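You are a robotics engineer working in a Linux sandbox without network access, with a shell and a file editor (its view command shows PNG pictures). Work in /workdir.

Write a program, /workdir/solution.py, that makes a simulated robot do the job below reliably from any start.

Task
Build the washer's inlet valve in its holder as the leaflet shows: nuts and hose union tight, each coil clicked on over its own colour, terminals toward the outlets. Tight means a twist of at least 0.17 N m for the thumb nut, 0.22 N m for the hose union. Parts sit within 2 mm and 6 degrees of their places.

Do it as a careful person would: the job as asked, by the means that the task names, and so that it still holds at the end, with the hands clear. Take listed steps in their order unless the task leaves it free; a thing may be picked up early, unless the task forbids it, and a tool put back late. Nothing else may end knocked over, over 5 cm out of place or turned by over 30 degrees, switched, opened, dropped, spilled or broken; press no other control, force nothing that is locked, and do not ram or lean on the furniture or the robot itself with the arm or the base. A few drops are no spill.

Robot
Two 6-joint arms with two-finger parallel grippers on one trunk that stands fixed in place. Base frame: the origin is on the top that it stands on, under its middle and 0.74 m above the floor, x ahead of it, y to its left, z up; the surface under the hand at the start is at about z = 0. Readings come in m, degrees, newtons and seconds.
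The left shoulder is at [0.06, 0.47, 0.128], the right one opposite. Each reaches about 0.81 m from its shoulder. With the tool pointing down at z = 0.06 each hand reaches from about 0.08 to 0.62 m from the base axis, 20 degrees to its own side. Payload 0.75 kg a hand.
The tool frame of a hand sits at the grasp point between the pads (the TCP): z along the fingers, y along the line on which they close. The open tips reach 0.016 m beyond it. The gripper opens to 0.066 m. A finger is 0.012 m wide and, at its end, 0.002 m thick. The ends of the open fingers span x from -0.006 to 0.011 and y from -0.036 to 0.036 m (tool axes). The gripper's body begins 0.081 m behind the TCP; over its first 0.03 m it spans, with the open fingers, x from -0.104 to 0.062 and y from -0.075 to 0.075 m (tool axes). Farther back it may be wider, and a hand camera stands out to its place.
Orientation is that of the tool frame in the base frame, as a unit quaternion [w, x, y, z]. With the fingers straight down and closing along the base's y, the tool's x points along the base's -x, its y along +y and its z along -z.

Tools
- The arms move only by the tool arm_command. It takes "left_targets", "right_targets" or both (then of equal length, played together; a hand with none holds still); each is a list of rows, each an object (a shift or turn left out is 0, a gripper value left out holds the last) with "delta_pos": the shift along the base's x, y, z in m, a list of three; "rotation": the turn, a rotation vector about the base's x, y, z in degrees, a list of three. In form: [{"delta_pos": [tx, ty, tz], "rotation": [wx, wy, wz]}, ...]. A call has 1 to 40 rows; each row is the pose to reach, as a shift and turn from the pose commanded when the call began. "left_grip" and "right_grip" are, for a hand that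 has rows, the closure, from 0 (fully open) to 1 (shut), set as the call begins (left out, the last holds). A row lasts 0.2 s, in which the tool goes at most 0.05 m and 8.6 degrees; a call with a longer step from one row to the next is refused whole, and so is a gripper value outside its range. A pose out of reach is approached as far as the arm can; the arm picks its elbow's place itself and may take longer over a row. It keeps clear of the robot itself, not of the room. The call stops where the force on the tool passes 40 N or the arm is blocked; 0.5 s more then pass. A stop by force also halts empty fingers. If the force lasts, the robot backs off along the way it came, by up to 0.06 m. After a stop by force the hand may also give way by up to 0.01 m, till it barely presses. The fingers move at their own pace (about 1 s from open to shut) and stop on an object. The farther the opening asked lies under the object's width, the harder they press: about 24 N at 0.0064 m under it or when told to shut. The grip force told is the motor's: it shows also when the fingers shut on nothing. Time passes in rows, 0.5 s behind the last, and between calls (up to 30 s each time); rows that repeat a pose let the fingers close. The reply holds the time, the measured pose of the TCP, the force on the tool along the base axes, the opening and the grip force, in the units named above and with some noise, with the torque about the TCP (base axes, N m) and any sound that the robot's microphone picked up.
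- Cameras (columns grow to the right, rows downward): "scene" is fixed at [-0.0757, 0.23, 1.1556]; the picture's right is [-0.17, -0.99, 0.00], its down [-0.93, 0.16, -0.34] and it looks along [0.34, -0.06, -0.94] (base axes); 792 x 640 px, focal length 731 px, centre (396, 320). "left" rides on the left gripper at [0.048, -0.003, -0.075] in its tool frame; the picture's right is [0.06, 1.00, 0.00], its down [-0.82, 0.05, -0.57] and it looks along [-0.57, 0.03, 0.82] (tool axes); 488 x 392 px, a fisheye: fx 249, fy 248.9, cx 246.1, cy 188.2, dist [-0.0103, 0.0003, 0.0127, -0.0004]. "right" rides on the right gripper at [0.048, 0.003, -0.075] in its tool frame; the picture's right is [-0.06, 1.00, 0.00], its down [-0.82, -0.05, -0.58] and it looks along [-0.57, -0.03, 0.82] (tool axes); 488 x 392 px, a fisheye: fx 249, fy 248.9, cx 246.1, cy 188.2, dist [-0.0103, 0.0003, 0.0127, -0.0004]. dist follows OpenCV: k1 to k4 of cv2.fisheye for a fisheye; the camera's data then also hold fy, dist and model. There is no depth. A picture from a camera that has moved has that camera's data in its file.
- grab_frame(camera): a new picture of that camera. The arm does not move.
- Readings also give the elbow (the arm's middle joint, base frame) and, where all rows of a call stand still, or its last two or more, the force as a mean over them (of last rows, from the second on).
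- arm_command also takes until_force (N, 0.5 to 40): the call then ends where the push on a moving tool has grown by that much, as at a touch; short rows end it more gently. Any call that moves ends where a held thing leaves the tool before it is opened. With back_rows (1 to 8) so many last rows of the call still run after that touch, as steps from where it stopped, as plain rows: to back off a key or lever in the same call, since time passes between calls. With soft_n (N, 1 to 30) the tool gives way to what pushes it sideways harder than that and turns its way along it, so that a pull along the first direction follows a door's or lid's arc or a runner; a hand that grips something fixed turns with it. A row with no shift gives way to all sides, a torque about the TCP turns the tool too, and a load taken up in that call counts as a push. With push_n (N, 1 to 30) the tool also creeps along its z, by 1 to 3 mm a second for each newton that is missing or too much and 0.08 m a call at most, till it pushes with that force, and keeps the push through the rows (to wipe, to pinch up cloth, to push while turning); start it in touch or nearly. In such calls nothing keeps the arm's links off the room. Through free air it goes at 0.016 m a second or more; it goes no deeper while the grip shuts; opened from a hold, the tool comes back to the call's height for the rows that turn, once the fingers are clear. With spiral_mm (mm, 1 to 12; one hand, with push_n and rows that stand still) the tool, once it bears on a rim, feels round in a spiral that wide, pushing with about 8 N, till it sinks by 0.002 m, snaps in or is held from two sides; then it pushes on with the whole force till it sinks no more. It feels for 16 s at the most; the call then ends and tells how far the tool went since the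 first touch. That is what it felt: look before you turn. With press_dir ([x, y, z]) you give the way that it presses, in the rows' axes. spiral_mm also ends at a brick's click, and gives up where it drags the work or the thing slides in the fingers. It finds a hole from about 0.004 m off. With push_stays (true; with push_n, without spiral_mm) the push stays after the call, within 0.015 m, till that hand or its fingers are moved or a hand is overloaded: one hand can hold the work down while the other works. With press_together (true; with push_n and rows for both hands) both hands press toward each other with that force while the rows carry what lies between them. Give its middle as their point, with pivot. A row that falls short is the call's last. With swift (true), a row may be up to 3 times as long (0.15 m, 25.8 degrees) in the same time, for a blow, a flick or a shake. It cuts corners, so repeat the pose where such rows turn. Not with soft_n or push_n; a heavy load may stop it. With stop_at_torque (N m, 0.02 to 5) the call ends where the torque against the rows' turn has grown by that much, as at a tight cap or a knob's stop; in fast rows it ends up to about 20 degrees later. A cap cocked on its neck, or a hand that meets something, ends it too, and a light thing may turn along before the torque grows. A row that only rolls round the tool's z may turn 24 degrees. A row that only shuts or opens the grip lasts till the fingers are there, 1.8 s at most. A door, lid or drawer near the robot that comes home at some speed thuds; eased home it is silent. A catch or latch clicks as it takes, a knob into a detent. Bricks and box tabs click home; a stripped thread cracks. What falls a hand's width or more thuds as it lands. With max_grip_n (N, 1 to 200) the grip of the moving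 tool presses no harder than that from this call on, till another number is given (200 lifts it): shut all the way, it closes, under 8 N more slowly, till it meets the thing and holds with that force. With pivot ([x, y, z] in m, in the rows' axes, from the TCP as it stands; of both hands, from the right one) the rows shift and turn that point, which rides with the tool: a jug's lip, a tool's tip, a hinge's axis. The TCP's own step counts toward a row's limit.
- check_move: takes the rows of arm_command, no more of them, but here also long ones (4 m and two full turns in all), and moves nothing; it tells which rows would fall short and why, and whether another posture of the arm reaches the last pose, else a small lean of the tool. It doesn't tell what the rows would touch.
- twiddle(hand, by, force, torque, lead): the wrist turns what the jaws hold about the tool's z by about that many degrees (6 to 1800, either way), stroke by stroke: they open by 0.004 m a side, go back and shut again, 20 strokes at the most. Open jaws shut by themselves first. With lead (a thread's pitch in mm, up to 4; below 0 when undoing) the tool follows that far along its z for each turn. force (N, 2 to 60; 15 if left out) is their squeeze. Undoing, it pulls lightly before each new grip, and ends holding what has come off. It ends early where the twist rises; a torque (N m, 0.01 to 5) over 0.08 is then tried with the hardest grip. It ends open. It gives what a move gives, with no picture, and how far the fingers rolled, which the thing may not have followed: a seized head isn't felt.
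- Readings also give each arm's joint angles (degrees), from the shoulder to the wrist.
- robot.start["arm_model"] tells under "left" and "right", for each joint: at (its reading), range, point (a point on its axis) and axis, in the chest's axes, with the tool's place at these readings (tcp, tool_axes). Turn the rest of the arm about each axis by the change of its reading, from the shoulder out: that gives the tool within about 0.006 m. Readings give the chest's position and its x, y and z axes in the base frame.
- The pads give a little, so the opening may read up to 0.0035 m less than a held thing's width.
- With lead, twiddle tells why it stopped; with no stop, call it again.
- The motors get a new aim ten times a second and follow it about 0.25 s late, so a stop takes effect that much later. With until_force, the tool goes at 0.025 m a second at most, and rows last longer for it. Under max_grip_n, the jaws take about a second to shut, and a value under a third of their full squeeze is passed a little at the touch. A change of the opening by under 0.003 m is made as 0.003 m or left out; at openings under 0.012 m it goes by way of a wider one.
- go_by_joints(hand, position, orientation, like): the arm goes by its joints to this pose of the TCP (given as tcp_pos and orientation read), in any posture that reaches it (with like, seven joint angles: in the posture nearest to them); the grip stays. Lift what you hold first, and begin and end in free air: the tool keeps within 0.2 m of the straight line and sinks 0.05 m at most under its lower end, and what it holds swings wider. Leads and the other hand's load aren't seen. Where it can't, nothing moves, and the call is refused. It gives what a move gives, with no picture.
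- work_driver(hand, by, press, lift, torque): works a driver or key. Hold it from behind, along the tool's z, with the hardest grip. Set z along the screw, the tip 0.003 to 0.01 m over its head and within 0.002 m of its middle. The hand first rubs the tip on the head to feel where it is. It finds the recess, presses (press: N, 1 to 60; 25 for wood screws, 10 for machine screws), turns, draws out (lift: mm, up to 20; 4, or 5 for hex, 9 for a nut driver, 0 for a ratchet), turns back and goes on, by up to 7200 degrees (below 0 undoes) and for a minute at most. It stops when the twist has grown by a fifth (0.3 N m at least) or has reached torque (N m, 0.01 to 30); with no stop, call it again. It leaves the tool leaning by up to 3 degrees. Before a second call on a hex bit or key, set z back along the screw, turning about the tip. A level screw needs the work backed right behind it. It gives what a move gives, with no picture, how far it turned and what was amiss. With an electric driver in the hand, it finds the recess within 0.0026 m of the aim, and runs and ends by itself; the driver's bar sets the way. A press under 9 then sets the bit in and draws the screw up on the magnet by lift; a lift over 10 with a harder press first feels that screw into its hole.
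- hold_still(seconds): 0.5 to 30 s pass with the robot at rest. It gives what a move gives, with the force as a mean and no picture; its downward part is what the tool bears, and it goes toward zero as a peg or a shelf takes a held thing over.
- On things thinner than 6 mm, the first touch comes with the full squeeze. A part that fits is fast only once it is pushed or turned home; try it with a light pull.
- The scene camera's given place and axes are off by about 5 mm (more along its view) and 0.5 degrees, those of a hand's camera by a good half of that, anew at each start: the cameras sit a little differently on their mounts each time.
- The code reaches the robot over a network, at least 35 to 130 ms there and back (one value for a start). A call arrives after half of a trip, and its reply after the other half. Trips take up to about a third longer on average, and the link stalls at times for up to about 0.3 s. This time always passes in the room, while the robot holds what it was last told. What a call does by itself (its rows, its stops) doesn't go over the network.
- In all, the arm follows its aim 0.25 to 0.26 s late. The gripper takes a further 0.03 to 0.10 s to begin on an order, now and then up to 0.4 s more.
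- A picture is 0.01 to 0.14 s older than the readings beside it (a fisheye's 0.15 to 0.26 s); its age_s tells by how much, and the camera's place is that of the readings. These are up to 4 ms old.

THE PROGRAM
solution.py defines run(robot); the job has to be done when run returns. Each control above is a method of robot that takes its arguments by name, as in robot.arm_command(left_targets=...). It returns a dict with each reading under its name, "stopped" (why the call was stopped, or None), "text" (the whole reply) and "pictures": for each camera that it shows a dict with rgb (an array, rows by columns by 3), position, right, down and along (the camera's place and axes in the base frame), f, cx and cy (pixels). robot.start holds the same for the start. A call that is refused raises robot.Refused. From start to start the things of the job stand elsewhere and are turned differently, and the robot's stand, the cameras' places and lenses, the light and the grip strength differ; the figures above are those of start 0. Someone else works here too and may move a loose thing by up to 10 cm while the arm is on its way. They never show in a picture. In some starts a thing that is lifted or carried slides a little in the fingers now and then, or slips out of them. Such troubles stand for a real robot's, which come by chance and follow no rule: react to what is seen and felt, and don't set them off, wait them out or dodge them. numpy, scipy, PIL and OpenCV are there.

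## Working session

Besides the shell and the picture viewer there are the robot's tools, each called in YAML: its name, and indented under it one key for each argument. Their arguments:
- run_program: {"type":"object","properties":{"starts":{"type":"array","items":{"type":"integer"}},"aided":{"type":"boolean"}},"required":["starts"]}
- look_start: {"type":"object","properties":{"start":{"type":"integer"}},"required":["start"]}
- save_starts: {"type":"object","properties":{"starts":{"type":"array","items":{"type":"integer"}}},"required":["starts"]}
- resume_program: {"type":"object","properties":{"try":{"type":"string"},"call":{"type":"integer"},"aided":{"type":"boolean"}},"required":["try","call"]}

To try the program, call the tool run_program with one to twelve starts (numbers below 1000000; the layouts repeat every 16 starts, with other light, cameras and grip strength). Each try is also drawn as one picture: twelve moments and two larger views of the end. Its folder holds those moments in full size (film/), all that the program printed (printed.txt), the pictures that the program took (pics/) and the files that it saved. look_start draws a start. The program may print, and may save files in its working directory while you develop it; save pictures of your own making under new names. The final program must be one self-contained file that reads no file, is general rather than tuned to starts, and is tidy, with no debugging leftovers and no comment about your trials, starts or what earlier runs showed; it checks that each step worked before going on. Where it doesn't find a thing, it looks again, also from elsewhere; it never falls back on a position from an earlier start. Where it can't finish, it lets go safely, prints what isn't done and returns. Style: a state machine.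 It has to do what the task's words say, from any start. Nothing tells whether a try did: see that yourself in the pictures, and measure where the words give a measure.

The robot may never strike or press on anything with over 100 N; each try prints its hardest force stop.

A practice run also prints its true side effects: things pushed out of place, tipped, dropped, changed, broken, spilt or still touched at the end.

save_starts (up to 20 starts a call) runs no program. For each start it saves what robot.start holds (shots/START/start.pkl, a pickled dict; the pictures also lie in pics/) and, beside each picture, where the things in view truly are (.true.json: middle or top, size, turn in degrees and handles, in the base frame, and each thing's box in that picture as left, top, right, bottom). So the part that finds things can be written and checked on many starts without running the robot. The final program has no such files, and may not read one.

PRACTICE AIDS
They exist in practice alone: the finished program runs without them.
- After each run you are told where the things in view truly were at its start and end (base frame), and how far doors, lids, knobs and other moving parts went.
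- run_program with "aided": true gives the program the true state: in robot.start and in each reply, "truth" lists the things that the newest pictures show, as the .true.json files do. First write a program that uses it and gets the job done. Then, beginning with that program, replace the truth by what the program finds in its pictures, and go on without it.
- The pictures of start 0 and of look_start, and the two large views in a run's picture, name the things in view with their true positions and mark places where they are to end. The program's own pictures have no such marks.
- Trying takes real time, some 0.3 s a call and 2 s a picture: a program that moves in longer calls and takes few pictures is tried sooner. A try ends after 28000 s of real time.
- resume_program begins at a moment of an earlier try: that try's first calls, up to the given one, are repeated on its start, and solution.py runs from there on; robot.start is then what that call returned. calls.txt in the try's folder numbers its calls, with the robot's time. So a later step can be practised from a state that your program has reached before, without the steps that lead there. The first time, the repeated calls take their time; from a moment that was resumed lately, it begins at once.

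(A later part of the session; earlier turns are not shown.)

```bash
cd /workdir && cat src/g_see.py src/h_room.py
```

```text
# ---------------------------------------------------------------- finding things by their edges

def in_sight(view, points, blockers=()):
    """The points' pixels, and which of them nothing is known to hide."""
    pixels = view.pixels(points)
    shown = sample(view.clear, pixels[None])[0] > 0.99
    for thing in blockers:
        shown &= ~thing.hides(view.pose.p, points)
    return pixels, shown


def nearest_edges(view, pixels, normals, reach):
    """How many pixels along each normal the likeliest edge lies, and how sure an edge it is (0 to 1)."""
    steps = np.arange(-reach - 1.5, reach + 1.51, 0.5)
    lines = pixels[:, None] + steps[:, None] * normals[:, None]
    along = normals[:, None, ::-1] * (1, -1)
    profile = sum(sample(view.image, lines + k * along, cv2.INTER_CUBIC) for k in (-1, 0, 1)) / 3
    slope = np.linalg.norm(profile[:, 2:] - profile[:, :-2], axis=2)
    before, at, after = slope[:, :-2], slope[:, 1:-1], slope[:, 2:]
    merit = np.sqrt(at) * (at >= before) * (at > after) * np.exp(-0.85 * (steps[2:-2] / reach) ** 2)
    best = np.arange(len(pixels)), merit.argmax(1)
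    contrast = at[best] * (merit[best] > 0) / (profile[:, 2:-2].mean(2)[best] + 60)
    offsets = steps[2:-2][best[1]] + 0.5 * np.clip(peak_offset(before[best], at[best], after[best]), -1, 1)
    return offsets, np.clip(contrast / 0.14, 0, 1) ** 2


FLAT = np.array([10 * MM, 10 * MM, 0.2 * MM, 0.1 * DEG, 0.1 * DEG, 10 * DEG])
IN_POCKET = np.array([1 * MM, 1 * MM, 0.1 * MM, 0.03 * DEG, 0.03 * DEG, 0.5 * DEG])
LOOSE = np.repeat([5 * MM, 10 * DEG], 3)


def fit(kind, pose, views, spread=FLAT, reaches=(4, 3, 2, 1.5, 1.5), blockers=(), axes=np.eye(3)):
    """The thing near this pose whose edges lie best on those in the views; spread (along axes) holds it back."""
    both = np.kron(np.eye(2), axes)
    stiffness, guess, support = both @ np.diag(spread ** -2.0) @ both.T, pose, 0.0
    if not kind.period:
        stiffness[3:, 3:] += np.outer(pose.R[:, 2], pose.R[:, 2]) / (0.1 * DEG) ** 2
    for reach in reaches:
        normal, pull, found, sought = stiffness.copy(), stiffness @ pose.way_to(guess), 0.0, 0
        for view in views:
            points, ways = kind.edges(pose.inverse(view.pose.p))
            points, ways = pose(points), ways @ pose.R.T
            pixels, shown = in_sight(view, points, blockers)
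            if shown.sum() < 6:
                continue
            points, ways, pixels = points[shown], ways[shown], pixels[shown]
            slopes = np.stack([view.pixels(points + 1e-5 * axis) - pixels for axis in np.eye(3)], 1) / 1e-5
            along = np.einsum("nk,nkc->nc", ways, slopes)
            normals = unit(along[:, ::-1] * (1, -1) + 1e-9)
            offsets, sure = nearest_edges(view, pixels, normals, reach)
            shift = np.einsum("nkc,nc->nk", slopes, normals)
            jacobian = np.hstack([shift, np.cross(points - pose.p, shift)])
            share = np.minimum(np.linalg.norm(along, axis=1) * kind.step / 3, 1)
            weights = share * sure / (1 + (offsets / (0.3 * reach + 0.2)) ** 2) ** 2
            normal += jacobian.T @ (jacobian * weights[:, None])
            pull += jacobian.T @ (weights * offsets)
            found, sought = found + (share * sure * np.exp(-offsets ** 2)).sum(), sought + share.sum()
        way = np.linalg.solve(normal, pull)
        pose, support = pose.moved(way[:3], way[3:]), found / (sought + 5)
    return Thing(kind, pose, support)


def best_fit(kind, poses, views, spread=FLAT, **options):
    """The best of the fits that begin at each of these poses."""
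    return max((fit(kind, pose, views, spread, **options) for pose in poses), key=lambda thing: thing.support)


def fit_around(kind, pose, views, blockers):
    """The best fit within some millimetres of a pose."""
    shifts = np.linspace(-5 * MM, 5 * MM, 9 if kind.radius < 5 * MM else 5)
    rough = [fit(kind, pose.moved((x, y, 0)), views, reaches=(2 if len(shifts) > 5 else 3, 2), blockers=blockers)
             for x, y in product(shifts, repeat=2)]
    likeliest = [thing.pose for thing in sorted(rough, key=lambda thing: -thing.support)[:3]]
    return best_fit(kind, likeliest, views, reaches=(2, 1.5, 1.5), blockers=blockers)


def blind_to(things, view):
    """The same view with the edges of these things left out."""
    blind = copy.copy(view)
    blind.clear = view.clear.copy()
    for thing in things:
        points, ways = thing.kind.edges(thing.pose.inverse(view.pose.p))
        ends = np.stack([view.pixels(thing.pose(points + s * thing.kind.step * ways)) for s in (-0.6, 0.6)], 1)
        shown = in_sight(view, thing.pose(points), thing.neighbours(things))[1]
        cv2.polylines(blind.clear, ends[shown].round().astype(np.int32), False, 0, 2)
    return blind


def colours_at(view, points, blockers):
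    """The colours of those points that are in sight."""
    pixels, shown = in_sight(view, points, blockers)
    return sample(view.image, pixels[None])[0][shown]


def colour_of(thing, views, spots=None, blockers=()):
    """The usual colour at a thing's spots (all over it, if it is fallen), in shares of the table's."""
    points = thing.pose(np.array(spots) * MM if spots else thing.kind.core if thing.fallen else thing.kind.spots)
    colours = np.vstack([colours_at(view, points, blockers) / view.arm.table_colour for view in views])
    return np.median(colours, 0) if len(colours) else np.ones(3)


class EdgeMaps:
    """Level edges on which the views agree, as maps of a part of the table, one for each height asked for."""

    CELL, LAYER = 1.25 * MM, 4 * MM
    NEAR = 0.24         # how far from a camera's foot its picture is used

    def __init__(self, views, low, high):
        self.views, self.low, self.high, self.maps = views, low, high, {}
        self.size = np.ceil((high - low) / self.CELL).astype(int)

    def at(self, height):
        """Edges as complex numbers whose angle is twice that of their normals."""
        level = round(height / MM)
        if level not in self.maps:
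            total, weight = np.zeros(self.size, np.complex64), np.full(self.size, 1e-3, np.float32)
            for view in self.views:
                middle = (view.pose.p[:2] + 0.05 * view.pose.R[:2, 2] - self.low) / self.CELL
                first, last = (np.clip(middle + s * self.NEAR / self.CELL, 0, self.size).astype(int) for s in (-1, 1))
                if (last - first).min() < 8:
                    continue
                x, y = np.meshgrid(*(self.low[k] + self.CELL * np.arange(first[k], last[k]) for k in (0, 1)), indexing="ij")
                points = np.stack([x, y, 0 * x + level * MM], -1)
                pixels = view.pixels(points)
                shade = np.log(sample(view.image, pixels) + 25)
                gx, gy = (cv2.Sobel(shade, -1, k, 1 - k, scale=1 / 8) for k in (0, 1))
                edges = ((gx + 1j * gy) ** 2).sum(2) / ((gx * gx + gy * gy).sum(2) + 0.07 ** 2)
                drop, squared = view.pose.p[2] - level * MM, ((points - view.pose.p) ** 2).sum(2)
                trust = sample(view.clear, pixels) * (0.15 * drop / np.maximum(squared, 0.15 * drop)) ** 2
                window = np.s_[first[0]:last[0], first[1]:last[1]]
                total[window] += trust * edges
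                weight[window] += trust
            self.maps[level] = total / (weight + 0.05)
        return self.maps[level]

    def candidates(self, kind, stance, count):
        """The likeliest poses of a kind of thing that rests as in this one, each with its score."""
        pooled = 2 if kind.radius > 50 * MM else 1
        cell = pooled * self.CELL
        points, ways = kind.edges(stance.inverse(EZ))
        points, ways = stance(points), ways @ stance.R.T
        reach = np.hypot(*points[:, :2].T).max()
        half, levels, layers = int(reach / cell) + 2, np.round(points[:, 2] / self.LAYER), []
        for level in np.unique(levels):
            chosen = (levels == level) & (np.abs(ways[:, 2]) < 0.6)
            if chosen.sum() > 2:
                edges = self.at(points[chosen, 2].mean())
                parts = [cv2.blur(part.copy(), (2 * pooled - 1,) * 2)[::pooled, ::pooled].copy() for part in (edges.real, edges.imag)]
                layers.append((points[chosen, :2] @ (1, 1j), ways[chosen, :2] @ (1j, -1), parts))
        best, best_yaw = np.zeros((2,) + layers[0][2][0].shape, np.float32)
        period = 2 * np.pi if np.sin(stance.tilt) > 0.1 else kind.period
        for yaw in np.arange(0, period or 1e-9, min(2 * cell / reach, 10 * DEG)):
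            score = 0
            for places, normals, parts in layers:
                places, pattern = places * np.exp(1j * yaw) / cell, np.zeros((2 * half + 1,) * 2, np.complex64)
                cells = tuple(np.round(part).astype(int) + half for part in (places.real, places.imag))
                np.add.at(pattern, cells, (normals * np.exp(1j * yaw)) ** 2)
                score += sum(cv2.filter2D(edges, -1, part.copy(), borderType=cv2.BORDER_CONSTANT)
                             for edges, part in zip(parts, (pattern.real, pattern.imag)))
            best_yaw[score > best] = yaw
            best = np.maximum(best, score)
        found, total = [], sum(len(layer[0]) for layer in layers)
        for _ in range(count):
            i, j = np.unravel_index(best.argmax(), best.shape)
            found.append((best[i, j] / total, upright(*(self.low + cell * np.array([i, j])), 0, best_yaw[i, j]) @ stance))
            cv2.circle(best, (int(j), int(i)), int(12 * MM / cell), -1, -1)
        return found


def best_views(kind, pose, views, count=6):
    """The views that show a thing there largest and most fully."""
    def merit(view):
        return in_sight(view, pose(kind.corners))[1].mean() ** 2 / np.linalg.norm(view.pose.p - pose.p) ** 2

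    return sorted(views, key=merit, reverse=True)[:count]


# ---------------------------------------------------------------- room for the hand

class Room:
    """The things that were found, and where the table is bare besides."""

    CELL = 4 * MM
    LOW, HIGH = np.array([-0.15, -0.65]), np.array([0.85, 0.75])
    AREA = np.array([(-0.03, -0.45), (0.66, 0.54)])     # the corners of the part in which things are sought
    LEAN = 0.3          # whatever else stands on the table (the leaflet) is taken to lean back by this much

    def __init__(self):
        self.things, self.mishaps = [], []      # a mishap is a pose at which the hand lately met with trouble
        self.grid = np.stack(np.meshgrid(*map(np.arange, self.LOW, self.HIGH, [self.CELL] * 2), [0], indexing="ij"), -1)[:, :, 0]
        self.free = np.zeros(self.grid.shape[:2], np.float32)

    def map_table(self, views):
        bare, seen = np.zeros((2,) + self.free.shape)
        for view in views:
            pixels = view.pixels(self.grid)
            weight = sample(view.clear, pixels) * (((self.grid - view.pose.p) ** 2).sum(2) < 0.4 ** 2)
            bare, seen = bare + weight * sample(table_mask(view.image, view.arm), pixels), seen + weight
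        known = cv2.morphologyEx((bare > 0.3 * seen + 0.1).astype(np.uint8), cv2.MORPH_OPEN, np.ones((5, 5)))
        for thing in self.things:
            near = thing.distance(self.grid.reshape(-1, 3) + thing.pose.p[2] * EZ) < 16 * MM
            known |= near.reshape(known.shape)
        known = cv2.morphologyEx(known, cv2.MORPH_CLOSE, np.ones((5, 5)))
        self.free = self.CELL * (cv2.distanceTransform(known, cv2.DIST_L2, 5) - cv2.distanceTransform(1 - known, cv2.DIST_L2, 5))

    def from_unknown(self, points):
        cells = (points[None, :, 1::-1] - self.LOW[::-1]) / self.CELL
        return sample(self.free, cells)[0] + self.LEAN * points[:, 2]

    def from_things(self, points, but=()):
        distance = np.full(len(points), 0.1)
        for thing in self.things:
            near = np.linalg.norm(points - thing.pose.p, axis=1) < thing.kind.radius + thing.kind.height + 0.04
            if thing not in but and near.any():
                distance[near] = np.minimum(distance[near], thing.distance(points[near]))
        return distance

    def of_kind(self, kind):
        return [thing for thing in self.things if thing.kind is kind]


class Grip:
    """How a kind of thing is taken: between which heights and across what width (mm), and in which ways.
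    It is put in only with the hand at one of the pitches; a spare pitch will do to move it about on the table.
    The fingers need room only till it is within drop (mm) of its seat."""

    def __init__(self, span, width, pitches=(0,), spare=(), yaws=(0,), spots=((0, 0),), rolls=(0,), squeeze=66,
                 turns=False, drop=0):
        self.span, self.width, self.turns, self.drop = np.array(span) * MM, width * MM, turns, drop * MM
        self.shut, self.wide = max(width - squeeze, 0) * MM, self.width + 2 * PICK_GAP
        self.detour = 2.5 if spare else 6           # the cost beyond which setting it down halfway is weighed
        self.ways, self.spare_ways = (
            [(abs(pitch) / 25 + (abs(roll) / 8) ** 2 + np.hypot(*np.subtract(spot, spots[0])) / 15,
              self.tool_pose(np.array(spot) * MM, yaw * DEG, pitch * DEG, roll * DEG))
             for pitch in chosen for yaw in yaws for spot in spots for roll in rolls] for chosen in (pitches, spare))

    def tool_pose(self, spot, yaw, pitch, roll):
        """The tool's pose in the thing's frame."""
        axes = hand_axes(yaw, pitch) @ turn(roll * EX)
        middle = self.span.mean()
        depth = (middle - self.span[0] - 4.2 * MM * abs(np.sin(pitch))) / np.cos(pitch)
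        across = 0 if self.turns else 3.7 * MM - 0.09 * depth       # what is to be turned is held on the wrist's axis
        return Pose(np.r_[spot, middle] - axes @ (across, 0, 16.5 * MM - depth), axes)


class Pinch:
    """How a thing is taken where it fell: at which of its points and across what width (mm), closing along which of its
    axes. Let go askew by up to leeway (degrees), it still drops onto its foot."""

    def __init__(self, point, width, leeway, axis=EY, squeeze=66):
        self.point, self.width, self.leeway, self.axis = np.array(point) * MM, width * MM, leeway * DEG, axis
        self.shut, self.wide = max(width - squeeze, 0) * MM, (width + 7) * MM


PICK_GAP, PLACE_GAP = 5 * MM, 2.5 * MM      # between a finger and the thing, on the way down and up
TIP_CORNERS = np.array([(x, 0, 16.5) for x in (-0.6, 7.9)]) * MM


def lift_needed(tool, floor):
    """How far the tool has to rise for its tips to be above that height."""
    return max(floor - tool(TIP_CORNERS)[:, 2].min(), 0)


def stance_cost(arm, room, tool, opening, but):
    """How awkward it is for the hand to stand there and rise from there; infinite where it cannot."""
    points = tool(hand_points(opening))
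    bulk = np.linalg.norm(points - tool.p, axis=1) > 0.07       # far from the tips, the hand's place is less sure
    clearance = points[bulk, 2].min() - 4 * MM if points[:, 2].min() > 0 else 0
    for rise in (0, 12 * MM, 24 * MM):
        if clearance > 0.4 * MM:
            clearance = min(clearance, (room.from_things(points + rise * EZ, but) - 4 * MM * bulk).min())
    clearance = min(clearance, np.hypot(*(points - arm.shoulder)[:, :2].T).min() - arm.GIRTH)
    joints = arm.posture(tool) if clearance > 0.4 * MM else None
    intrusion = max(0.01 - room.from_unknown(points).min(), 0)
    if joints is None or intrusion > 0.05 or arm.posture(tool.raised(0.04)) is None:
        return np.inf
    elbow, bend, wrist = np.degrees(joints[[2, 4, 5]])
    mishaps = np.reshape([tool.way_to(pose) for pose in room.mishaps], (-1, 6)) / (0.04, 0.04, 0.1, 0.5, 0.5, 0.5)
    return (4 * np.exp(-clearance / (3 * MM)) + intrusion / 0.01 + 3 * np.exp(-(mishaps ** 2).sum(1)).sum()
            + min(min(mast_gap(tool), mast_gap(tool.raised(0.11))) / (6 * MM) - 1, 0) ** 2
            + (max(55 - elbow, 0, elbow - 140, 40 - bend) / 15) ** 2 + (wrist / 150) ** 4)


class Route:
    """A way for one arm to bring a thing from where it is to a goal, which for a relay is on the table."""

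    def __init__(self, cost, arm, grip, hold, start, goal, relay=False):
        self.cost, self.arm, self.grip, self.hold = cost, arm, grip, hold
        self.start, self.goal, self.relay = start, goal, relay


def cheapest(found):
    return sorted((route for route in found if route.cost < np.inf), key=lambda route: route.cost)


def routes(arm, room, thing, goal, grip, start=None, spare=False):
    """The arm's ways of doing that, best first."""
    found, start = [], start or thing.pose
    if max(arm.radius(start.p), arm.radius(goal.p)) < 0.72:
        for cost, hold in sorted(grip.ways + grip.spare_ways * spare, key=lambda way: way[0]):
            if any(route.cost < cost + 0.6 for route in found):
                break
            hold = hold.raised(lift_needed(hold, 0.5 * MM - min(start.p[2], goal.p[2])))
            ends = [sorted(((stance_cost(arm, room, pose.raised(rise) @ hold, grip.width + 2 * gap, [thing]), k, pose)
                            for k, pose in enumerate(thing.kind.alike(end))), key=lambda entry: entry[:2])[:3]
                    for end, gap, rise in ((start, PICK_GAP, 0), (goal, PLACE_GAP, grip.drop))]
            found += [Route(cost + a + b, arm, grip, hold, first, last) for a, _, first in ends[0] for b, _, last in ends[1]]
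    return cheapest(found)


def free_spots(arms, room, thing, count):
    """Places on the bare table that these arms reach well, the best first."""
    spots = room.grid[::3, ::3].reshape(-1, 3)
    spots = spots[((spots[:, :2] > room.AREA[0] + 0.06) & (spots[:, :2] < room.AREA[1] - 0.06)).all(1)]
    space = np.minimum(room.from_unknown(spots), room.from_things(spots + 5 * MM * EZ, [thing])) - thing.kind.radius
    reach = np.max([abs(np.linalg.norm(spots[:, :2] - arm.shoulder[:2], axis=1) - 0.35) for arm in arms], 0)
    merit = np.minimum(space, 0.045 * (3 - len(arms))) - reach + np.minimum(np.linalg.norm(spots, axis=1), 0.17) - (space < 0.015)
    for _ in range(count):
        best = merit.argmax()
        merit[np.linalg.norm(spots - spots[best], axis=1) < 0.04] = -np.inf
        if space[best] > 5 * MM:
            yield spots[best]


def asides(room, thing, route):
    """The ways of leaving a route's load on a free spot instead, best first."""
    arm, grip, hold = route.arm, route.grip, route.hold
    goals = [upright(*spot, yaw * DEG) for spot in free_spots([arm], room, thing, 3) for yaw in range(0, 360, 45)]
    return cheapest(Route(stance_cost(arm, room, goal @ hold, grip.wide, [thing]), arm, grip, hold, route.start, goal, True)
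                    for goal in goals)


def relays(giver, taker, room, thing, goal, grip):
    """The giver's ways of setting a thing down on the table where the taker can fetch it to the goal, best first."""
    found = []
    for spot in free_spots((giver, taker), room, thing, 4):
        spot = upright(*spot, goal.yaw)
        first = routes(giver, room, thing, spot, grip, spare=True)
        second = first and routes(taker, room, thing, goal, grip, spot)
        found += [Route(route.cost + second[0].cost, giver, grip, route.hold, route.start, route.goal, True)
                  for route in first if second]
        if any(route.cost < 3 for route in found):
            break
    return cheapest(found)


# ---------------------------------------------------------------- standing a fallen thing up

STEEP, LEVEL = np.radians([-46, -40, -34, -26, 34, 42, 48, 54]), np.radians([-20, 0, 20])     # pitches of the hand


def pinchings(arm, room, thing, start, pitches):
    """The arm's ways of taking a thing where it fell, as routes that go nowhere, best first."""
    found, lying = [], Thing(thing.kind, start)
    for rank, pinch in enumerate(PINCHES.get(thing.kind, ())):
        poses = sorted(thing.kind.alike(start)[:12], key=lambda pose: abs(pose.R[2] @ pinch.axis))
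        slants = np.abs([pose.R[2] @ pinch.axis for pose in poses])
        for pose, side, pitch in product(poses[:(slants < min(slants[0] + 0.1, 0.35)).sum()], (-1, 1), pitches):
            across = side * pose.R @ pinch.axis
            axes = hand_axes(np.arctan2(-across[0], across[1]), pitch)
            axes = turn(np.cross(axes[:, 1], across)) @ axes
            for depth in (12, 14.5):
                tool = Pose(pose(pinch.point) - axes @ np.array([3.3, 0, depth]) * MM, axes)
                tool = tool.raised(lift_needed(tool, lying.bottom + 0.9 * MM))
                cost = stance_cost(arm, room, tool, pinch.wide, [thing]) + max(pitch, 0) + 0.3 * rank + 0.5 * (depth - 12)
                if cost < np.inf and min(lying.distance(tool.raised(rise)(hand_points(pinch.wide))).min()
                                         for rise in (0, 8 * MM, 16 * MM)) > 1 * MM:
                    found.append(Route(cost, arm, pinch, pose.inverse @ tool, pose, pose))
                    break
    return cheapest(found)


def tippings(arm, room, thing, start, pitches, tilt):
    """The arm's ways of setting a fallen thing down on a free spot at about that tilt, best first."""
    kind, options, found = thing.kind, {}, []
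    for taking, pitch in product(pinchings(arm, room, thing, start, pitches), pitches):
        lying = Thing(kind, kind.grounded(kind.centred(hand_axes(0, pitch) @ taking.hold.R.T)))
        askew = abs(lying.pose.tilt - tilt) / (20 * DEG if tilt else min(taking.grip.leeway, 20 * DEG if pitches is LEVEL else np.inf))
        if askew < 1:
            cost = taking.cost + 3 * askew ** 2 + (lying.middle[2] - 15 * MM) / (8 * MM) * (kind is COIL)
            pose = lying.pose.raised(lift_needed(lying.pose @ taking.hold, 0.9 * MM))
            options.setdefault((pitch, round(pose.tilt / DEG), round(lying.top / MM)), (cost, taking, pose))
    spots = list(free_spots([arm], room, thing, 5)) if options else []
    for cost, taking, lying in sorted(options.values(), key=lambda option: option[0]):
        if not any(route.cost < cost + 0.6 for route in found):
            for spot, heading in product(spots, np.arange(8) * 45 * DEG):
                goal = upright(*spot, arm.azimuth(spot) + heading) @ lying
                more = stance_cost(arm, room, goal @ taking.hold, taking.grip.wide, [thing])
                found.append(Route(cost + more, arm, taking.grip, taking.hold, taking.start, goal, True))
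    return cheapest(found)


def turnings(arms, room, thing):
    """The ways of giving a fallen thing a quarter turn toward standing, or of moving a thing to where it is easier to take."""
    def best(start, pitches, tilt):
        return cheapest(route for arm in arms for route in tippings(arm, room, thing, start, pitches, tilt))

    stance = min(thing.kind.stances, key=lambda stance: abs(stance.tilt - thing.pose.tilt))
    if not thing.fallen:
        return best(thing.pose, LEVEL, 0)
    tilt = 90 * DEG if thing.pose.tilt > 150 * DEG else 0
    found = best(thing.pose, STEEP, tilt)
    if not any(route.cost < 6 for route in found):
        for move in best(thing.pose, LEVEL, stance.tilt)[:8]:
            move.cost += min([route.cost for route in best(move.goal, STEEP, tilt)] + [12]) + 1
            found.append(move)
            if move.cost < 6:
                break
    return cheapest(found)
```

```bash
cd /workdir && cat src/i_steps.py src/j_find.py; sed -n 1,170p src/k_job.py
```

```text
# ---------------------------------------------------------------- the leaflet's steps

LEANS = (0, -15, -25, 15, 25, 35)
GRIPS = {
    BODY: Grip((4, 16.5), 32, (0, 10, 20), yaws=(90,), spots=((0, 30), (0, 33))),
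    DIAPHRAGM: Grip((10, 16), 12, LEANS, squeeze=7.5),
    PLUNGER: Grip((17, 30), 7, LEANS),
    TUBE: Grip((25, 42), 17.3, LEANS),
    PLATE: Grip((-3.5, 7.5), 32, (0, 15, 25, 35), spots=((0, 0), (-12, 0)), rolls=(0, -4, 4, -8, 8), drop=2.5),
    NUT: Grip((3, 14), 22, spare=LEANS[1:], turns=True),
    STRAINER: Grip((18, 28), 12, LEANS),
    SEAL: Grip((0.5, 5.5), 24, spare=LEANS[1:], squeeze=3.2),
    UNION: Grip((4, 19), 35, spare=LEANS[1:], turns=True),
    COIL: Grip((18, 26), 30, spare=LEANS[1:], yaws=(90, -90)),
}
PINCHES = {
    BODY: [Pinch((0, 30, 10), 32, 20, EX), Pinch((-60, 0, 14), 36, 20), Pinch((60, 0, 14), 36, 20)],
    DIAPHRAGM: [Pinch((0, 0, 1.5), 23, 45, squeeze=11), Pinch((0, 0, 12), 12, 45, squeeze=7.5)],
    PLUNGER: [Pinch((0, 0, 21), 7, 3), Pinch((0, 0, 9), 7, 3)],
    TUBE: [Pinch((0, 0, 6.5), 30, 25), Pinch((0, 0, 20), 17.3, 25), Pinch((0, 0, 33), 17.3, 25)],
    PLATE: [Pinch((x, 0, 2), 32, 20) for x in (0, -20, 20, -45, 45, -65, 65)],
    NUT: [Pinch((0, 0, 8.6), 22, 25), Pinch((0, 7, 7), 14, 25, EZ)],
    STRAINER: [Pinch((0, 0, 14), 24, 35), Pinch((0, 0, 5), 17.2, 35), Pinch((0, 0, 23), 12, 35)],
    SEAL: [Pinch((0, 0, 3), 24, 45, squeeze=3.2)],
    UNION: [Pinch((0, 0, 10), 35, 35), Pinch((0, 0, 32), 17, 35)],
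    COIL: [Pinch((0, 0, 13), 30, 30, EX), Pinch((0, -4, 10.5), 38, 30)],
}
THREADS = {NUT: (1 * MM, 0.17), UNION: (1.8 * MM, 0.22)}      # pitch, and twist when tight
MOUTHS = {PLUNGER: [(0, 0, z) for z in (10, 11, 12)], TUBE: spots_round(10, 4.3)}     # dark till it sits in its seat
STRADDLE = {BODY: (27, 24), DIAPHRAGM: (6, 16), PLUNGER: (0, 30), TUBE: (6, 42), PLATE: (22, 4), STRAINER: (6, 28),
            SEAL: (17, 5), COIL: (21, 26)}      # opening and height (mm) at which the fingertips can press a thing down


class Step:
    """One thing to put in. Its seat is in the body's frame; it meets its guides at these heights above the seat, and
    comes to rest on its thread at rest above it."""

    def __init__(self, name, kind, seat, *guides, rest=0.0):
        self.name, self.kind, self.seat = name, kind, Pose(np.array(seat) * MM)
        self.guides, self.entry, self.rest = np.array(guides) * MM, guides[0] * MM, rest * MM


SIDES = {-80: "left", -40: "left", 0: "middle", 40: "right", 80: "right"}
BODY_IN_HOLDER = Pose((0, -15 * MM, 12 * MM))
STEPS = ([Step("valve body", BODY, (0, 0, 0), 13)]
         + [Step(SIDES[x] + " diaphragm", DIAPHRAGM, (x, 0, 15), 9) for x in BORES]
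         + [Step(SIDES[x] + " plunger", PLUNGER, (x, 0, 21), 10) for x in BORES]
         + [Step(SIDES[x] + " guide tube", TUBE, (x, 0, 19.5), 31.5, 11.5) for x in BORES]
         + [Step("clamp plate", PLATE, (0, 0, 28), 33.5, 19.5)]
         + [Step(SIDES[x] + " thumb nut", NUT, (x, 0, 32), 16, rest=5.7) for x in STUDS]
         + [Step("strainer", STRAINER, (0, INLET, 32), 13), Step("seal", SEAL, (0, INLET, 32 + FLANGE), 11.8),
            Step("hose union", UNION, (0, INLET, 37.7), 8.5, rest=5.6)]
         + [Step(SIDES[x] + " coil", COIL, (x, 0, 32), 29.5) for x in (0, -40, 40)])


# ---------------------------------------------------------------- telling the things apart

TRUNK = 0.07        # the radius of the robot's own foot
HUES = {"red": 10 * DEG, "yellow": 43 * DEG, "green": 85 * DEG}      # against the table's colour
RACK_HOLES = (-15.3 * MM, 24.7 * MM, 64.7 * MM)     # along the rack, away from the peg that holds the seal


def hue(colour):
    return np.angle(np.log(colour) @ np.exp(2j * np.pi * np.arange(3) / 3))


def redness(colour):
    return np.log(colour[0] / colour[2])


def by_colour(coils, colours):
    """Shares out these colours among the coils."""
    def mismatch(names):
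        return sum(wrapped(hue(coil.colour) - HUES[name]) ** 2 for coil, name in zip(coils, names))

    return dict(zip(min(permutations(colours, len(coils)), key=mismatch), coils))


def ring_colours(body, views):
    """The colours of the three outlets' rings, in the order of the bores."""
    hues = [hue(colour_of(body, views, [(x + across, -22, 15.2) for across in (-1.5, 0, 1.5)], [body])) for x in BORES]
    return [list(HUES)[rank] for rank in np.argsort(np.argsort(hues))]


def coloured_like(kind, colour):
    """Whether a colour, in shares of the table's, is one that this kind of thing can have."""
    red, green = np.log(colour[:2] / colour[2])
    grey = 0.1 < red < 0.75 and abs(green - 0.4 * red) < 0.15
    return {DIAPHRAGM: colour[0] < 0.3 and colour.max() < 0.7, STRAINER: red < -0.1 and colour[2] > 0.65,
            PLUNGER: -0.2 < red < 0.85 and colour[2] > 0.45,
            TUBE: grey and colour[0] > 1.1, UNION: grey and 0.6 < colour[0] < 1.9, PLATE: grey,
            NUT: red > 0.75 and green > 0.5 * red and colour[0] > 0.35,
            SEAL: red > 0.8 and green < 0.65 * red and colour[0] > 0.5,
            COIL: max(red, green) > 0.25 and colour.max() > 0.35}.get(kind, True)


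def stands_free(thing, views, others):
    """Whether bare table shows round a thing, wherever the others do not hide it: not so round a printed picture, or
    at the table's edge."""
    points = circle_points(thing.middle * (1, 1, 0), thing.kind.radius + 30 * MM, EX, EY, 4 * MM)[0]
    bare = np.concatenate([table_mask(colours_at(view, points, others + [thing]), view.arm)
                           for view in best_views(thing.kind, thing.pose, views)])
    return bare.sum() + 4 > (0.65 if thing.fallen else 0.45) * len(bare)


def right_way_up(coil, views):
    """A coil that stands on one of its ends is upright if its terminals show from above, as a thin line of brass."""
    ends = sorted([coil.pose, COIL.flipped(coil.pose)], key=lambda pose: pose.tilt)
    across = ends[0](np.array([(x, y, 24.5) for y in np.linspace(-21.8, -16.2, 9) for x in (-5.5, -3.5, 3.5, 5.5)]) * MM)
    lines = []
    for view in views:
        colours = colours_at(view, across, []) / view.arm.table_colour
        if len(colours) == len(across):
            brass = (colours[:, 1] - colours[:, 2]).reshape(9, 4).mean(1)
            lines += [brass[k] - max(brass[:k].min(), brass[k + 1:].min()) for k in (3, 4, 5)]
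    say("brass", np.array(lines))  # DEV
    if lines:
        coil.pose = ends[int(max(lines) < 0.08)]
    return coil


def apart(thing, others):
    return all(other.distance(thing.pose([(0, 0, 0.75 * thing.kind.height)]))[0] > 2 * MM for other in others)


def surest(found, views, count, things):
    """The first so many of these (merit, thing) that look like their kind and do not take each other's room."""
    kept = []
    for merit, thing in sorted(found, key=lambda entry: -entry[0]):
        if (len(kept) < count and apart(thing, kept) and coloured_like(thing.kind, thing.colour)
                and stands_free(thing, views, things)):
            kept.append(thing)
    return kept


def seen_in(views, thing, things, spread=FLAT, **options):
    """A thing, with its colour, as the best of these views show it among the other things."""
    views, blockers = best_views(thing.kind, thing.pose, views), thing.neighbours(things)
    if thing.kind is PLUNGER and spread is FLAT:        # so thin that one edge is easily taken for the other
        seen = fit_around(PLUNGER, thing.pose, views, blockers)
    else:
        seen = fit(thing.kind, thing.pose, views, spread, blockers=blockers, **options)
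    seen.colour = colour_of(seen, views, blockers=blockers)
    return seen


def racked(rack, views, things):
    """The plungers that stand in a rack, greyer than its wood. The seal, if it is there, tells which end has the holes."""
    pegs = [rack.pose.inverse(seal.pose.p)[0] for seal in things if seal.kind is SEAL and rack.distance([seal.pose.p])[0] < 0.012]
    shifts = [(x, y, 0) for x, y in product((-1.2 * MM, 0, 1.2 * MM), repeat=2)]
    for side, x in product([side for side in (-1, 1) if all(side * peg < 0.04 for peg in pegs)], RACK_HOLES):
        hole = rack.pose @ Pose((side * x, 0, 5 * MM))
        near = best_views(PLUNGER, hole, views)
        seen = best_fit(PLUNGER, map(hole.moved, shifts), near, IN_POCKET, reaches=(1.5, 1.5, 1.5), blockers=[rack])
        seen.colour = colour_of(seen, near)
        if seen.support > 0.25 and redness(seen.colour) < 0.8 * redness(colour_of(rack, near)):
            yield seen


def find(kind, height, maps, count, things):
    """Up to so many things of a kind, besides these things, that stand as they were laid out."""
    if kind is PLUNGER:
        found = [(seen.support, seen) for rack in things if rack.kind is RACK for seen in racked(rack, maps.views, things)]
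    else:
        seen = [(score, seen_in(maps.views, Thing(kind, pose), things))
                for score, pose in maps.candidates(kind, Pose(height * EZ), count + (2 if kind.period else 8))
                if apart(Thing(kind, pose), things)]
        found = [(score + thing.support, thing) for score, thing in seen if thing.support > 0.42]
    return surest([(merit, thing) for merit, thing in found if apart(thing, things)], maps.views, count, things)


def rests(thing, things):
    """Whether a thing there would touch the table or something else, and reach into nothing."""
    edges, core = thing.pose(joined(piece.edges(EZ, 3 * MM) for piece in thing.kind.shape)[0]), thing.pose(thing.kind.core)
    near = thing.neighbours(things)
    return (abs(min([edges[:, 2].min()] + [other.gap(edges).min() for other in near])) < 3 * MM
            and all((other.gap(core) < -1 * MM).mean() < 0.1 for other in near))


def strangers(views, things):
    """Places where several views show something small on the bare table that is none of these things."""
    places, found = [], []
    for view in views:
        _, _, stats, centres = cv2.connectedComponentsWithStats((table_mask(view.image, view.arm) * view.clear == 0).astype(np.uint8))
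        for area, ray in zip(stats[1:, cv2.CC_STAT_AREA], view.lens.rays(centres[1:]) @ view.pose.R.T):
            reach = (view.pose.p[2] - 8 * MM) / max(-ray[2], 1e-3)
            place = view.pose.p + reach * ray
            if reach < 0.5 and 8 * MM < np.sqrt(area) * reach / view.lens.focal[0] < 50 * MM and not any(
                    thing.distance([place])[0] < 15 * MM or np.linalg.norm(thing.middle - place) < 25 * MM for thing in things):
                places.append(place)
    places = np.reshape([place for place in places if np.linalg.norm(place) > TRUNK], (-1, 3))
    while len(places):
        near = np.linalg.norm(places[:, None] - places, axis=2) < 15 * MM
        most = near[near.sum(1).argmax()]
        if most.sum() < 2:
            break
        found.append(places[most].mean(0))
        places = places[np.linalg.norm(places - found[-1], axis=1) > 0.06]
    return found


def find_lost(kind, height, maps, count, things):
    """As find, for things that may have fallen: they lie anyhow, on the table or on and against what stands there."""
    views = [blind_to(things, view) for view in maps.views]
    rest, lying = EdgeMaps(views, maps.low, maps.high), []
    for stance in kind.stances:
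        lying += islice(((score, pose) for score, pose in rest.candidates(kind, stance, 60)
                         if stands_free(Thing(kind, pose), maps.views, things)), count + 6)
    perched = list(lying)
    for base in things:
        corners = base.pose(base.kind.corners)[:, :2]
        low, high = np.maximum(corners.min(0) - 25 * MM, maps.low), np.minimum(corners.max(0) + 25 * MM, maps.high)
        if base.kind in (HOLDER, RACK, STAND) and (high - low).min() > 30 * MM:
            above = EdgeMaps(views, low, high)
            perched += [one for z in range(4, 53 if base.kind is HOLDER else 21, 8) for stance in kind.stances
                        for one in above.candidates(kind, stance.raised(z * MM), 3)]
    perched = [(score, pose) for score, pose in perched
               if all(np.median(other.distance(pose.raised(8 * MM)(kind.spots))) > 2 * MM for other in things)]
    seen = [(0.05, seen_in(views, Thing(kind, pose), things)) for _, pose in lying]
    seen += [(0, seen_in(views, Thing(kind, pose), things, LOOSE, reaches=(6, 4, 3, 2, 1.5, 1.5)))
             for _, pose in sorted(perched, key=lambda entry: -entry[0])[:40]]
    found = [(bonus + thing.support, thing) for bonus, thing in seen if thing.support > 0.42 and rests(thing, things)]
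    if height:
        found += [(0.15 + kind.faint + thing.support, thing) for thing in find(kind, height, maps, count, things)]
    for merit, thing in sorted(found, key=lambda entry: -entry[0])[:4]: say('   cand', thing, thing.pose.tilt / DEG, merit, thing.colour)  # DEV
    return [right_way_up(thing, best_views(kind, thing.pose, maps.views)) if kind is COIL and np.sin(thing.pose.tilt) < 0.4
            else thing for thing in surest(found, maps.views, count, things)]


# ---------------------------------------------------------------- the job

# Poses round each shoulder: radius, azimuth, height, heading from the azimuth, pitch.
SURVEY = {
    "left": [(.45, -60, .14, 0, -20), (.5, -60, .14, -120, -20), (.4, -60, .14, -40, -20), (.4, -60, .1, 80, -20),
             (.5, -75, .14, 80, -20), (.45, -70, .08, 40, 0), (.3, -75, .14, -120, -20), (.3, -80, .09, 0, 25),
             (.25, -90, .14, 40, -20), (.2, -105, .14, 40, -20), (.25, -60, .09, -60, 0), (.35, -45, .1, 40, 25),
             (.3, -45, .14, -40, -20), (.25, -30, .14, -80, -20), (.25, -15, .14, -120, -20),
             (.25, -15, .14, -80, -20), (.25, -15, .14, 120, -20), (.25, -30, .14, 120, -20)],
    "right": [(.45, 45, .14, 40, -20), (.5, 45, .1, 40, -20), (.5, 30, .1, 40, -20), (.4, 30, .09, 40, 25),
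              (.45, 30, .1, 0, -20), (.45, 45, .1, 0, -20), (.5, 45, .1, -40, -20), (.5, 45, .14, -120, -20),
              (.55, 60, .09, 0, 25), (.5, 75, .14, -80, -20), (.45, 75, .14, -120, -20), (.3, 75, .14, -120, -20),
              (.2, 75, .14, -80, -20), (.25, 75, .14, 0, -20), (.32, 80, .14, 0, -20), (.35, 55, .09, 60, 0),
              (.3, 35, .12, -40, 0)]}
PARK = {"left": (.24, -35, .2, 0, 0), "right": (.24, 20, .2, 0, 0)}
STOCK = ((HOLDER, 1, 0), (BODY, 1, 0), (PLATE, 1, 14), (RACK, 1, 0), (SEAL, 1, 22), (COIL, 3, 0), (UNION, 1, 0),
         (NUT, 2, 0), (TUBE, 3, 0), (DIAPHRAGM, 3, 0), (STRAINER, 1, 0), (PLUNGER, 3, 5))   # count, height (mm)
FINGERTIPS = Pose(16.5 * MM * EZ)               # on the wrist's axis
PADS = Pose(np.array([3.7, 0, 16.5]) * MM)      # between the middles of the tips
IN_HAND = np.array([1.5 * MM, 0.2 * MM, 2 * MM, 0.3 * DEG, 3 * DEG, 0.3 * DEG])     # along the tool's axes
UNMOVED = np.array([0.4 * MM, 0.2 * MM, 0.2 * MM, 0.3 * DEG, 0.3 * DEG, 0.3 * DEG])
IN_SEAT = np.array([1 * MM, 1 * MM, 3 * MM, 4 * DEG, 4 * DEG, 3 * DEG])
SEATED = np.array([2 * MM, 2 * MM, 2.5 * MM, 6 * DEG, 6 * DEG, 5 * DEG])
FEELERS = MM * np.array([0 * EX, 0 * EX, EX, -EX, EY, -EY, 2 * EX, -2 * EX])      # how to aim off, try by try


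def round_shoulder(arm, radius, azimuth, z, heading, pitch):
    place = arm.shoulder[:2] + radius * np.array([np.cos(azimuth * DEG), np.sin(azimuth * DEG)])
    return Pose(np.r_[place, z], hand_axes((azimuth + heading) * DEG, pitch * DEG))


class Job:
    """A state machine: each state is a method that returns the next one, or raises Trouble."""

    PATIENCE = 20       # troubles that one step may meet

    def __init__(self, robot):
        self.robot = robot
        self.arms = [Arm(robot, side) for side in ("left", "right")]
        self.arm = self.arms[0]             # the one that works; the other is parked
        self.room, self.built, self.todo = Room(), [], list(STEPS)
        self.calibration_views, self.surveys = [], 0
        self.leads = []                     # places where a missing thing may lie
        self.troubles = self.misses = self.tamps = 0        # in this step; a miss is a time it did not go in
        self.thing = self.held = None       # the thing being put in, and its pose in the tool's frame
        self.felt_home = False              # whether the hand felt it reach its seat, come tight or click

    def run(self):
        state = self.begin
        while state:
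            checkpoint(self, state)  # DEV
            try:
                state = state()
            except (Trouble, self.robot.Refused) as trouble:
                print("%s: %s" % (self.todo[0].name if self.todo else "end", trouble))
                self.troubles += 1
                state = self.after_trouble(state)

    def after_trouble(self, state):
        if state == self.finish:
            return None
        if state == self.give_up:
            return self.finish
        if self.troubles > self.PATIENCE:
            return self.give_up
        if state in (self.screw, self.screw_again, self.press, self.tamp):
            return self.let_go
        if state in (self.locate, self.take):
            self.room.mishaps.append(self.route.start @ self.route.hold)
        return state if state == self.survey else self.recover

    # ------------------------------------------------------------ moving about

    def use(self, arm):
        if arm is not self.arm:
            self.park()
            arm.read(self.arm.reply)
            self.arm = arm

    def nearer_arm(self, point):
        return min(self.arms, key=lambda arm: arm.radius(point))

    def park(self):
        self.travel(round_shoulder(self.arm, *PARK[self.arm.side]))

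    @property
    def skyline(self):
        """The height of the tallest thing."""
        return max([0.05] + [thing.top for thing in self.built])

    @property
    def hang(self):
        """How far the hand or its load reaches under the TCP."""
        return max(20 * MM, self.arm.pose.p[2] - self.load.bottom) if self.held else 20 * MM

    @property
    def load(self):
        return Thing(self.thing.kind, self.arm.pose @ self.held)

    def travel(self, goal, opening=None):
        """Goes to a pose over the top of everything."""
        arm, height = self.arm, self.skyline + 28 * MM + self.hang
        arm.move(*arm.way_up(arm.pose, height), *arm.way_up(goal, height)[::-1], goal, opening=opening)

    def rise(self, top):
        """Draws the hand and its load slowly up till they are clear of that height."""
        self.arm.move(*self.arm.way_up(self.arm.pose, top + 6 * MM + self.hang), pace=0.008)

    def look_from(self, places):
        """Views from those of these poses round the shoulder that the arm can take."""
        arm, views = self.arm, []
        for radius, azimuth, z, heading, pitch in places:
            z = max(z, self.skyline + 0.05) if self.built else z
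            for back in (0, 0.04, 0.08):
                pose = round_shoulder(arm, radius - back, azimuth, z, heading, pitch)
                if mast_gap(pose) > 0 and arm.posture(pose) is not None:
                    (arm.move if views else self.travel)(pose, opening=arm.WIDEST)
                    views.append(arm.view())
                    break
        return views

    def look_round(self, point, spread):
        """Views of a place from four sides."""
        self.use(self.nearer_arm(point))
        arm = self.arm
        radius, azimuth = np.clip(arm.radius(point), 0.2 + spread, 0.5 - spread), arm.azimuth(point)
        return self.look_from([(radius + spread * out, (azimuth + spread * side / radius) / DEG, 0.12, heading, -20)
                               for out, side, heading in ((0, 1, -100), (-1, 0, -30), (1, 0, 30), (0, -1, 100))])

    # ------------------------------------------------------------ finding the things

    def begin(self):
        self.arm = self.arms[1]
        self.use(self.arms[0])
        return self.survey

    def survey(self):
        """Looks all over the table, from other places each time; the first views also calibrate the arms."""
        change = np.array([-0.01, 4, 0, 12, 0]) * (0, 1, -1)[self.surveys % 3]
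        self.surveys += 1
        views = []
        for arm in sorted(self.arms, key=lambda arm: arm is not self.arm):
            self.use(arm)
            views += self.look_from(SURVEY[arm.side] + change)
        if not self.room.things:
            self.calibration_views += views
            if min(calibrate(self.arms, self.calibration_views)) < 150:
                raise Trouble("the hands' views of the table do not agree")
        self.calibration_views = []
        self.take_stock(views, Room.AREA)
        self.room.map_table(views)
        self.leads = strangers(views, self.room.things) if self.missing else []
        return self.survey if self.missing and self.surveys == 1 else self.choose

    def search(self):
        """Looks for the step's thing where it was last, then wherever something unknown showed, then everywhere."""
        if self.thing:
            self.room.things.remove(self.thing)
            self.leads, self.thing = [self.thing.middle], None
        kind, visited = self.todo[0].kind, []
        known = len(self.room.of_kind(kind))
        while self.leads and len(visited) < 4:
            place = self.leads.pop(0)
            views = self.look_round(place, 0.06)
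            self.take_stock(views, place[:2] + [[-0.17], [0.17]], place)
            if len(self.room.of_kind(kind)) > known and HOLDER not in self.missing:
                return self.choose
            visited.append(place)
```

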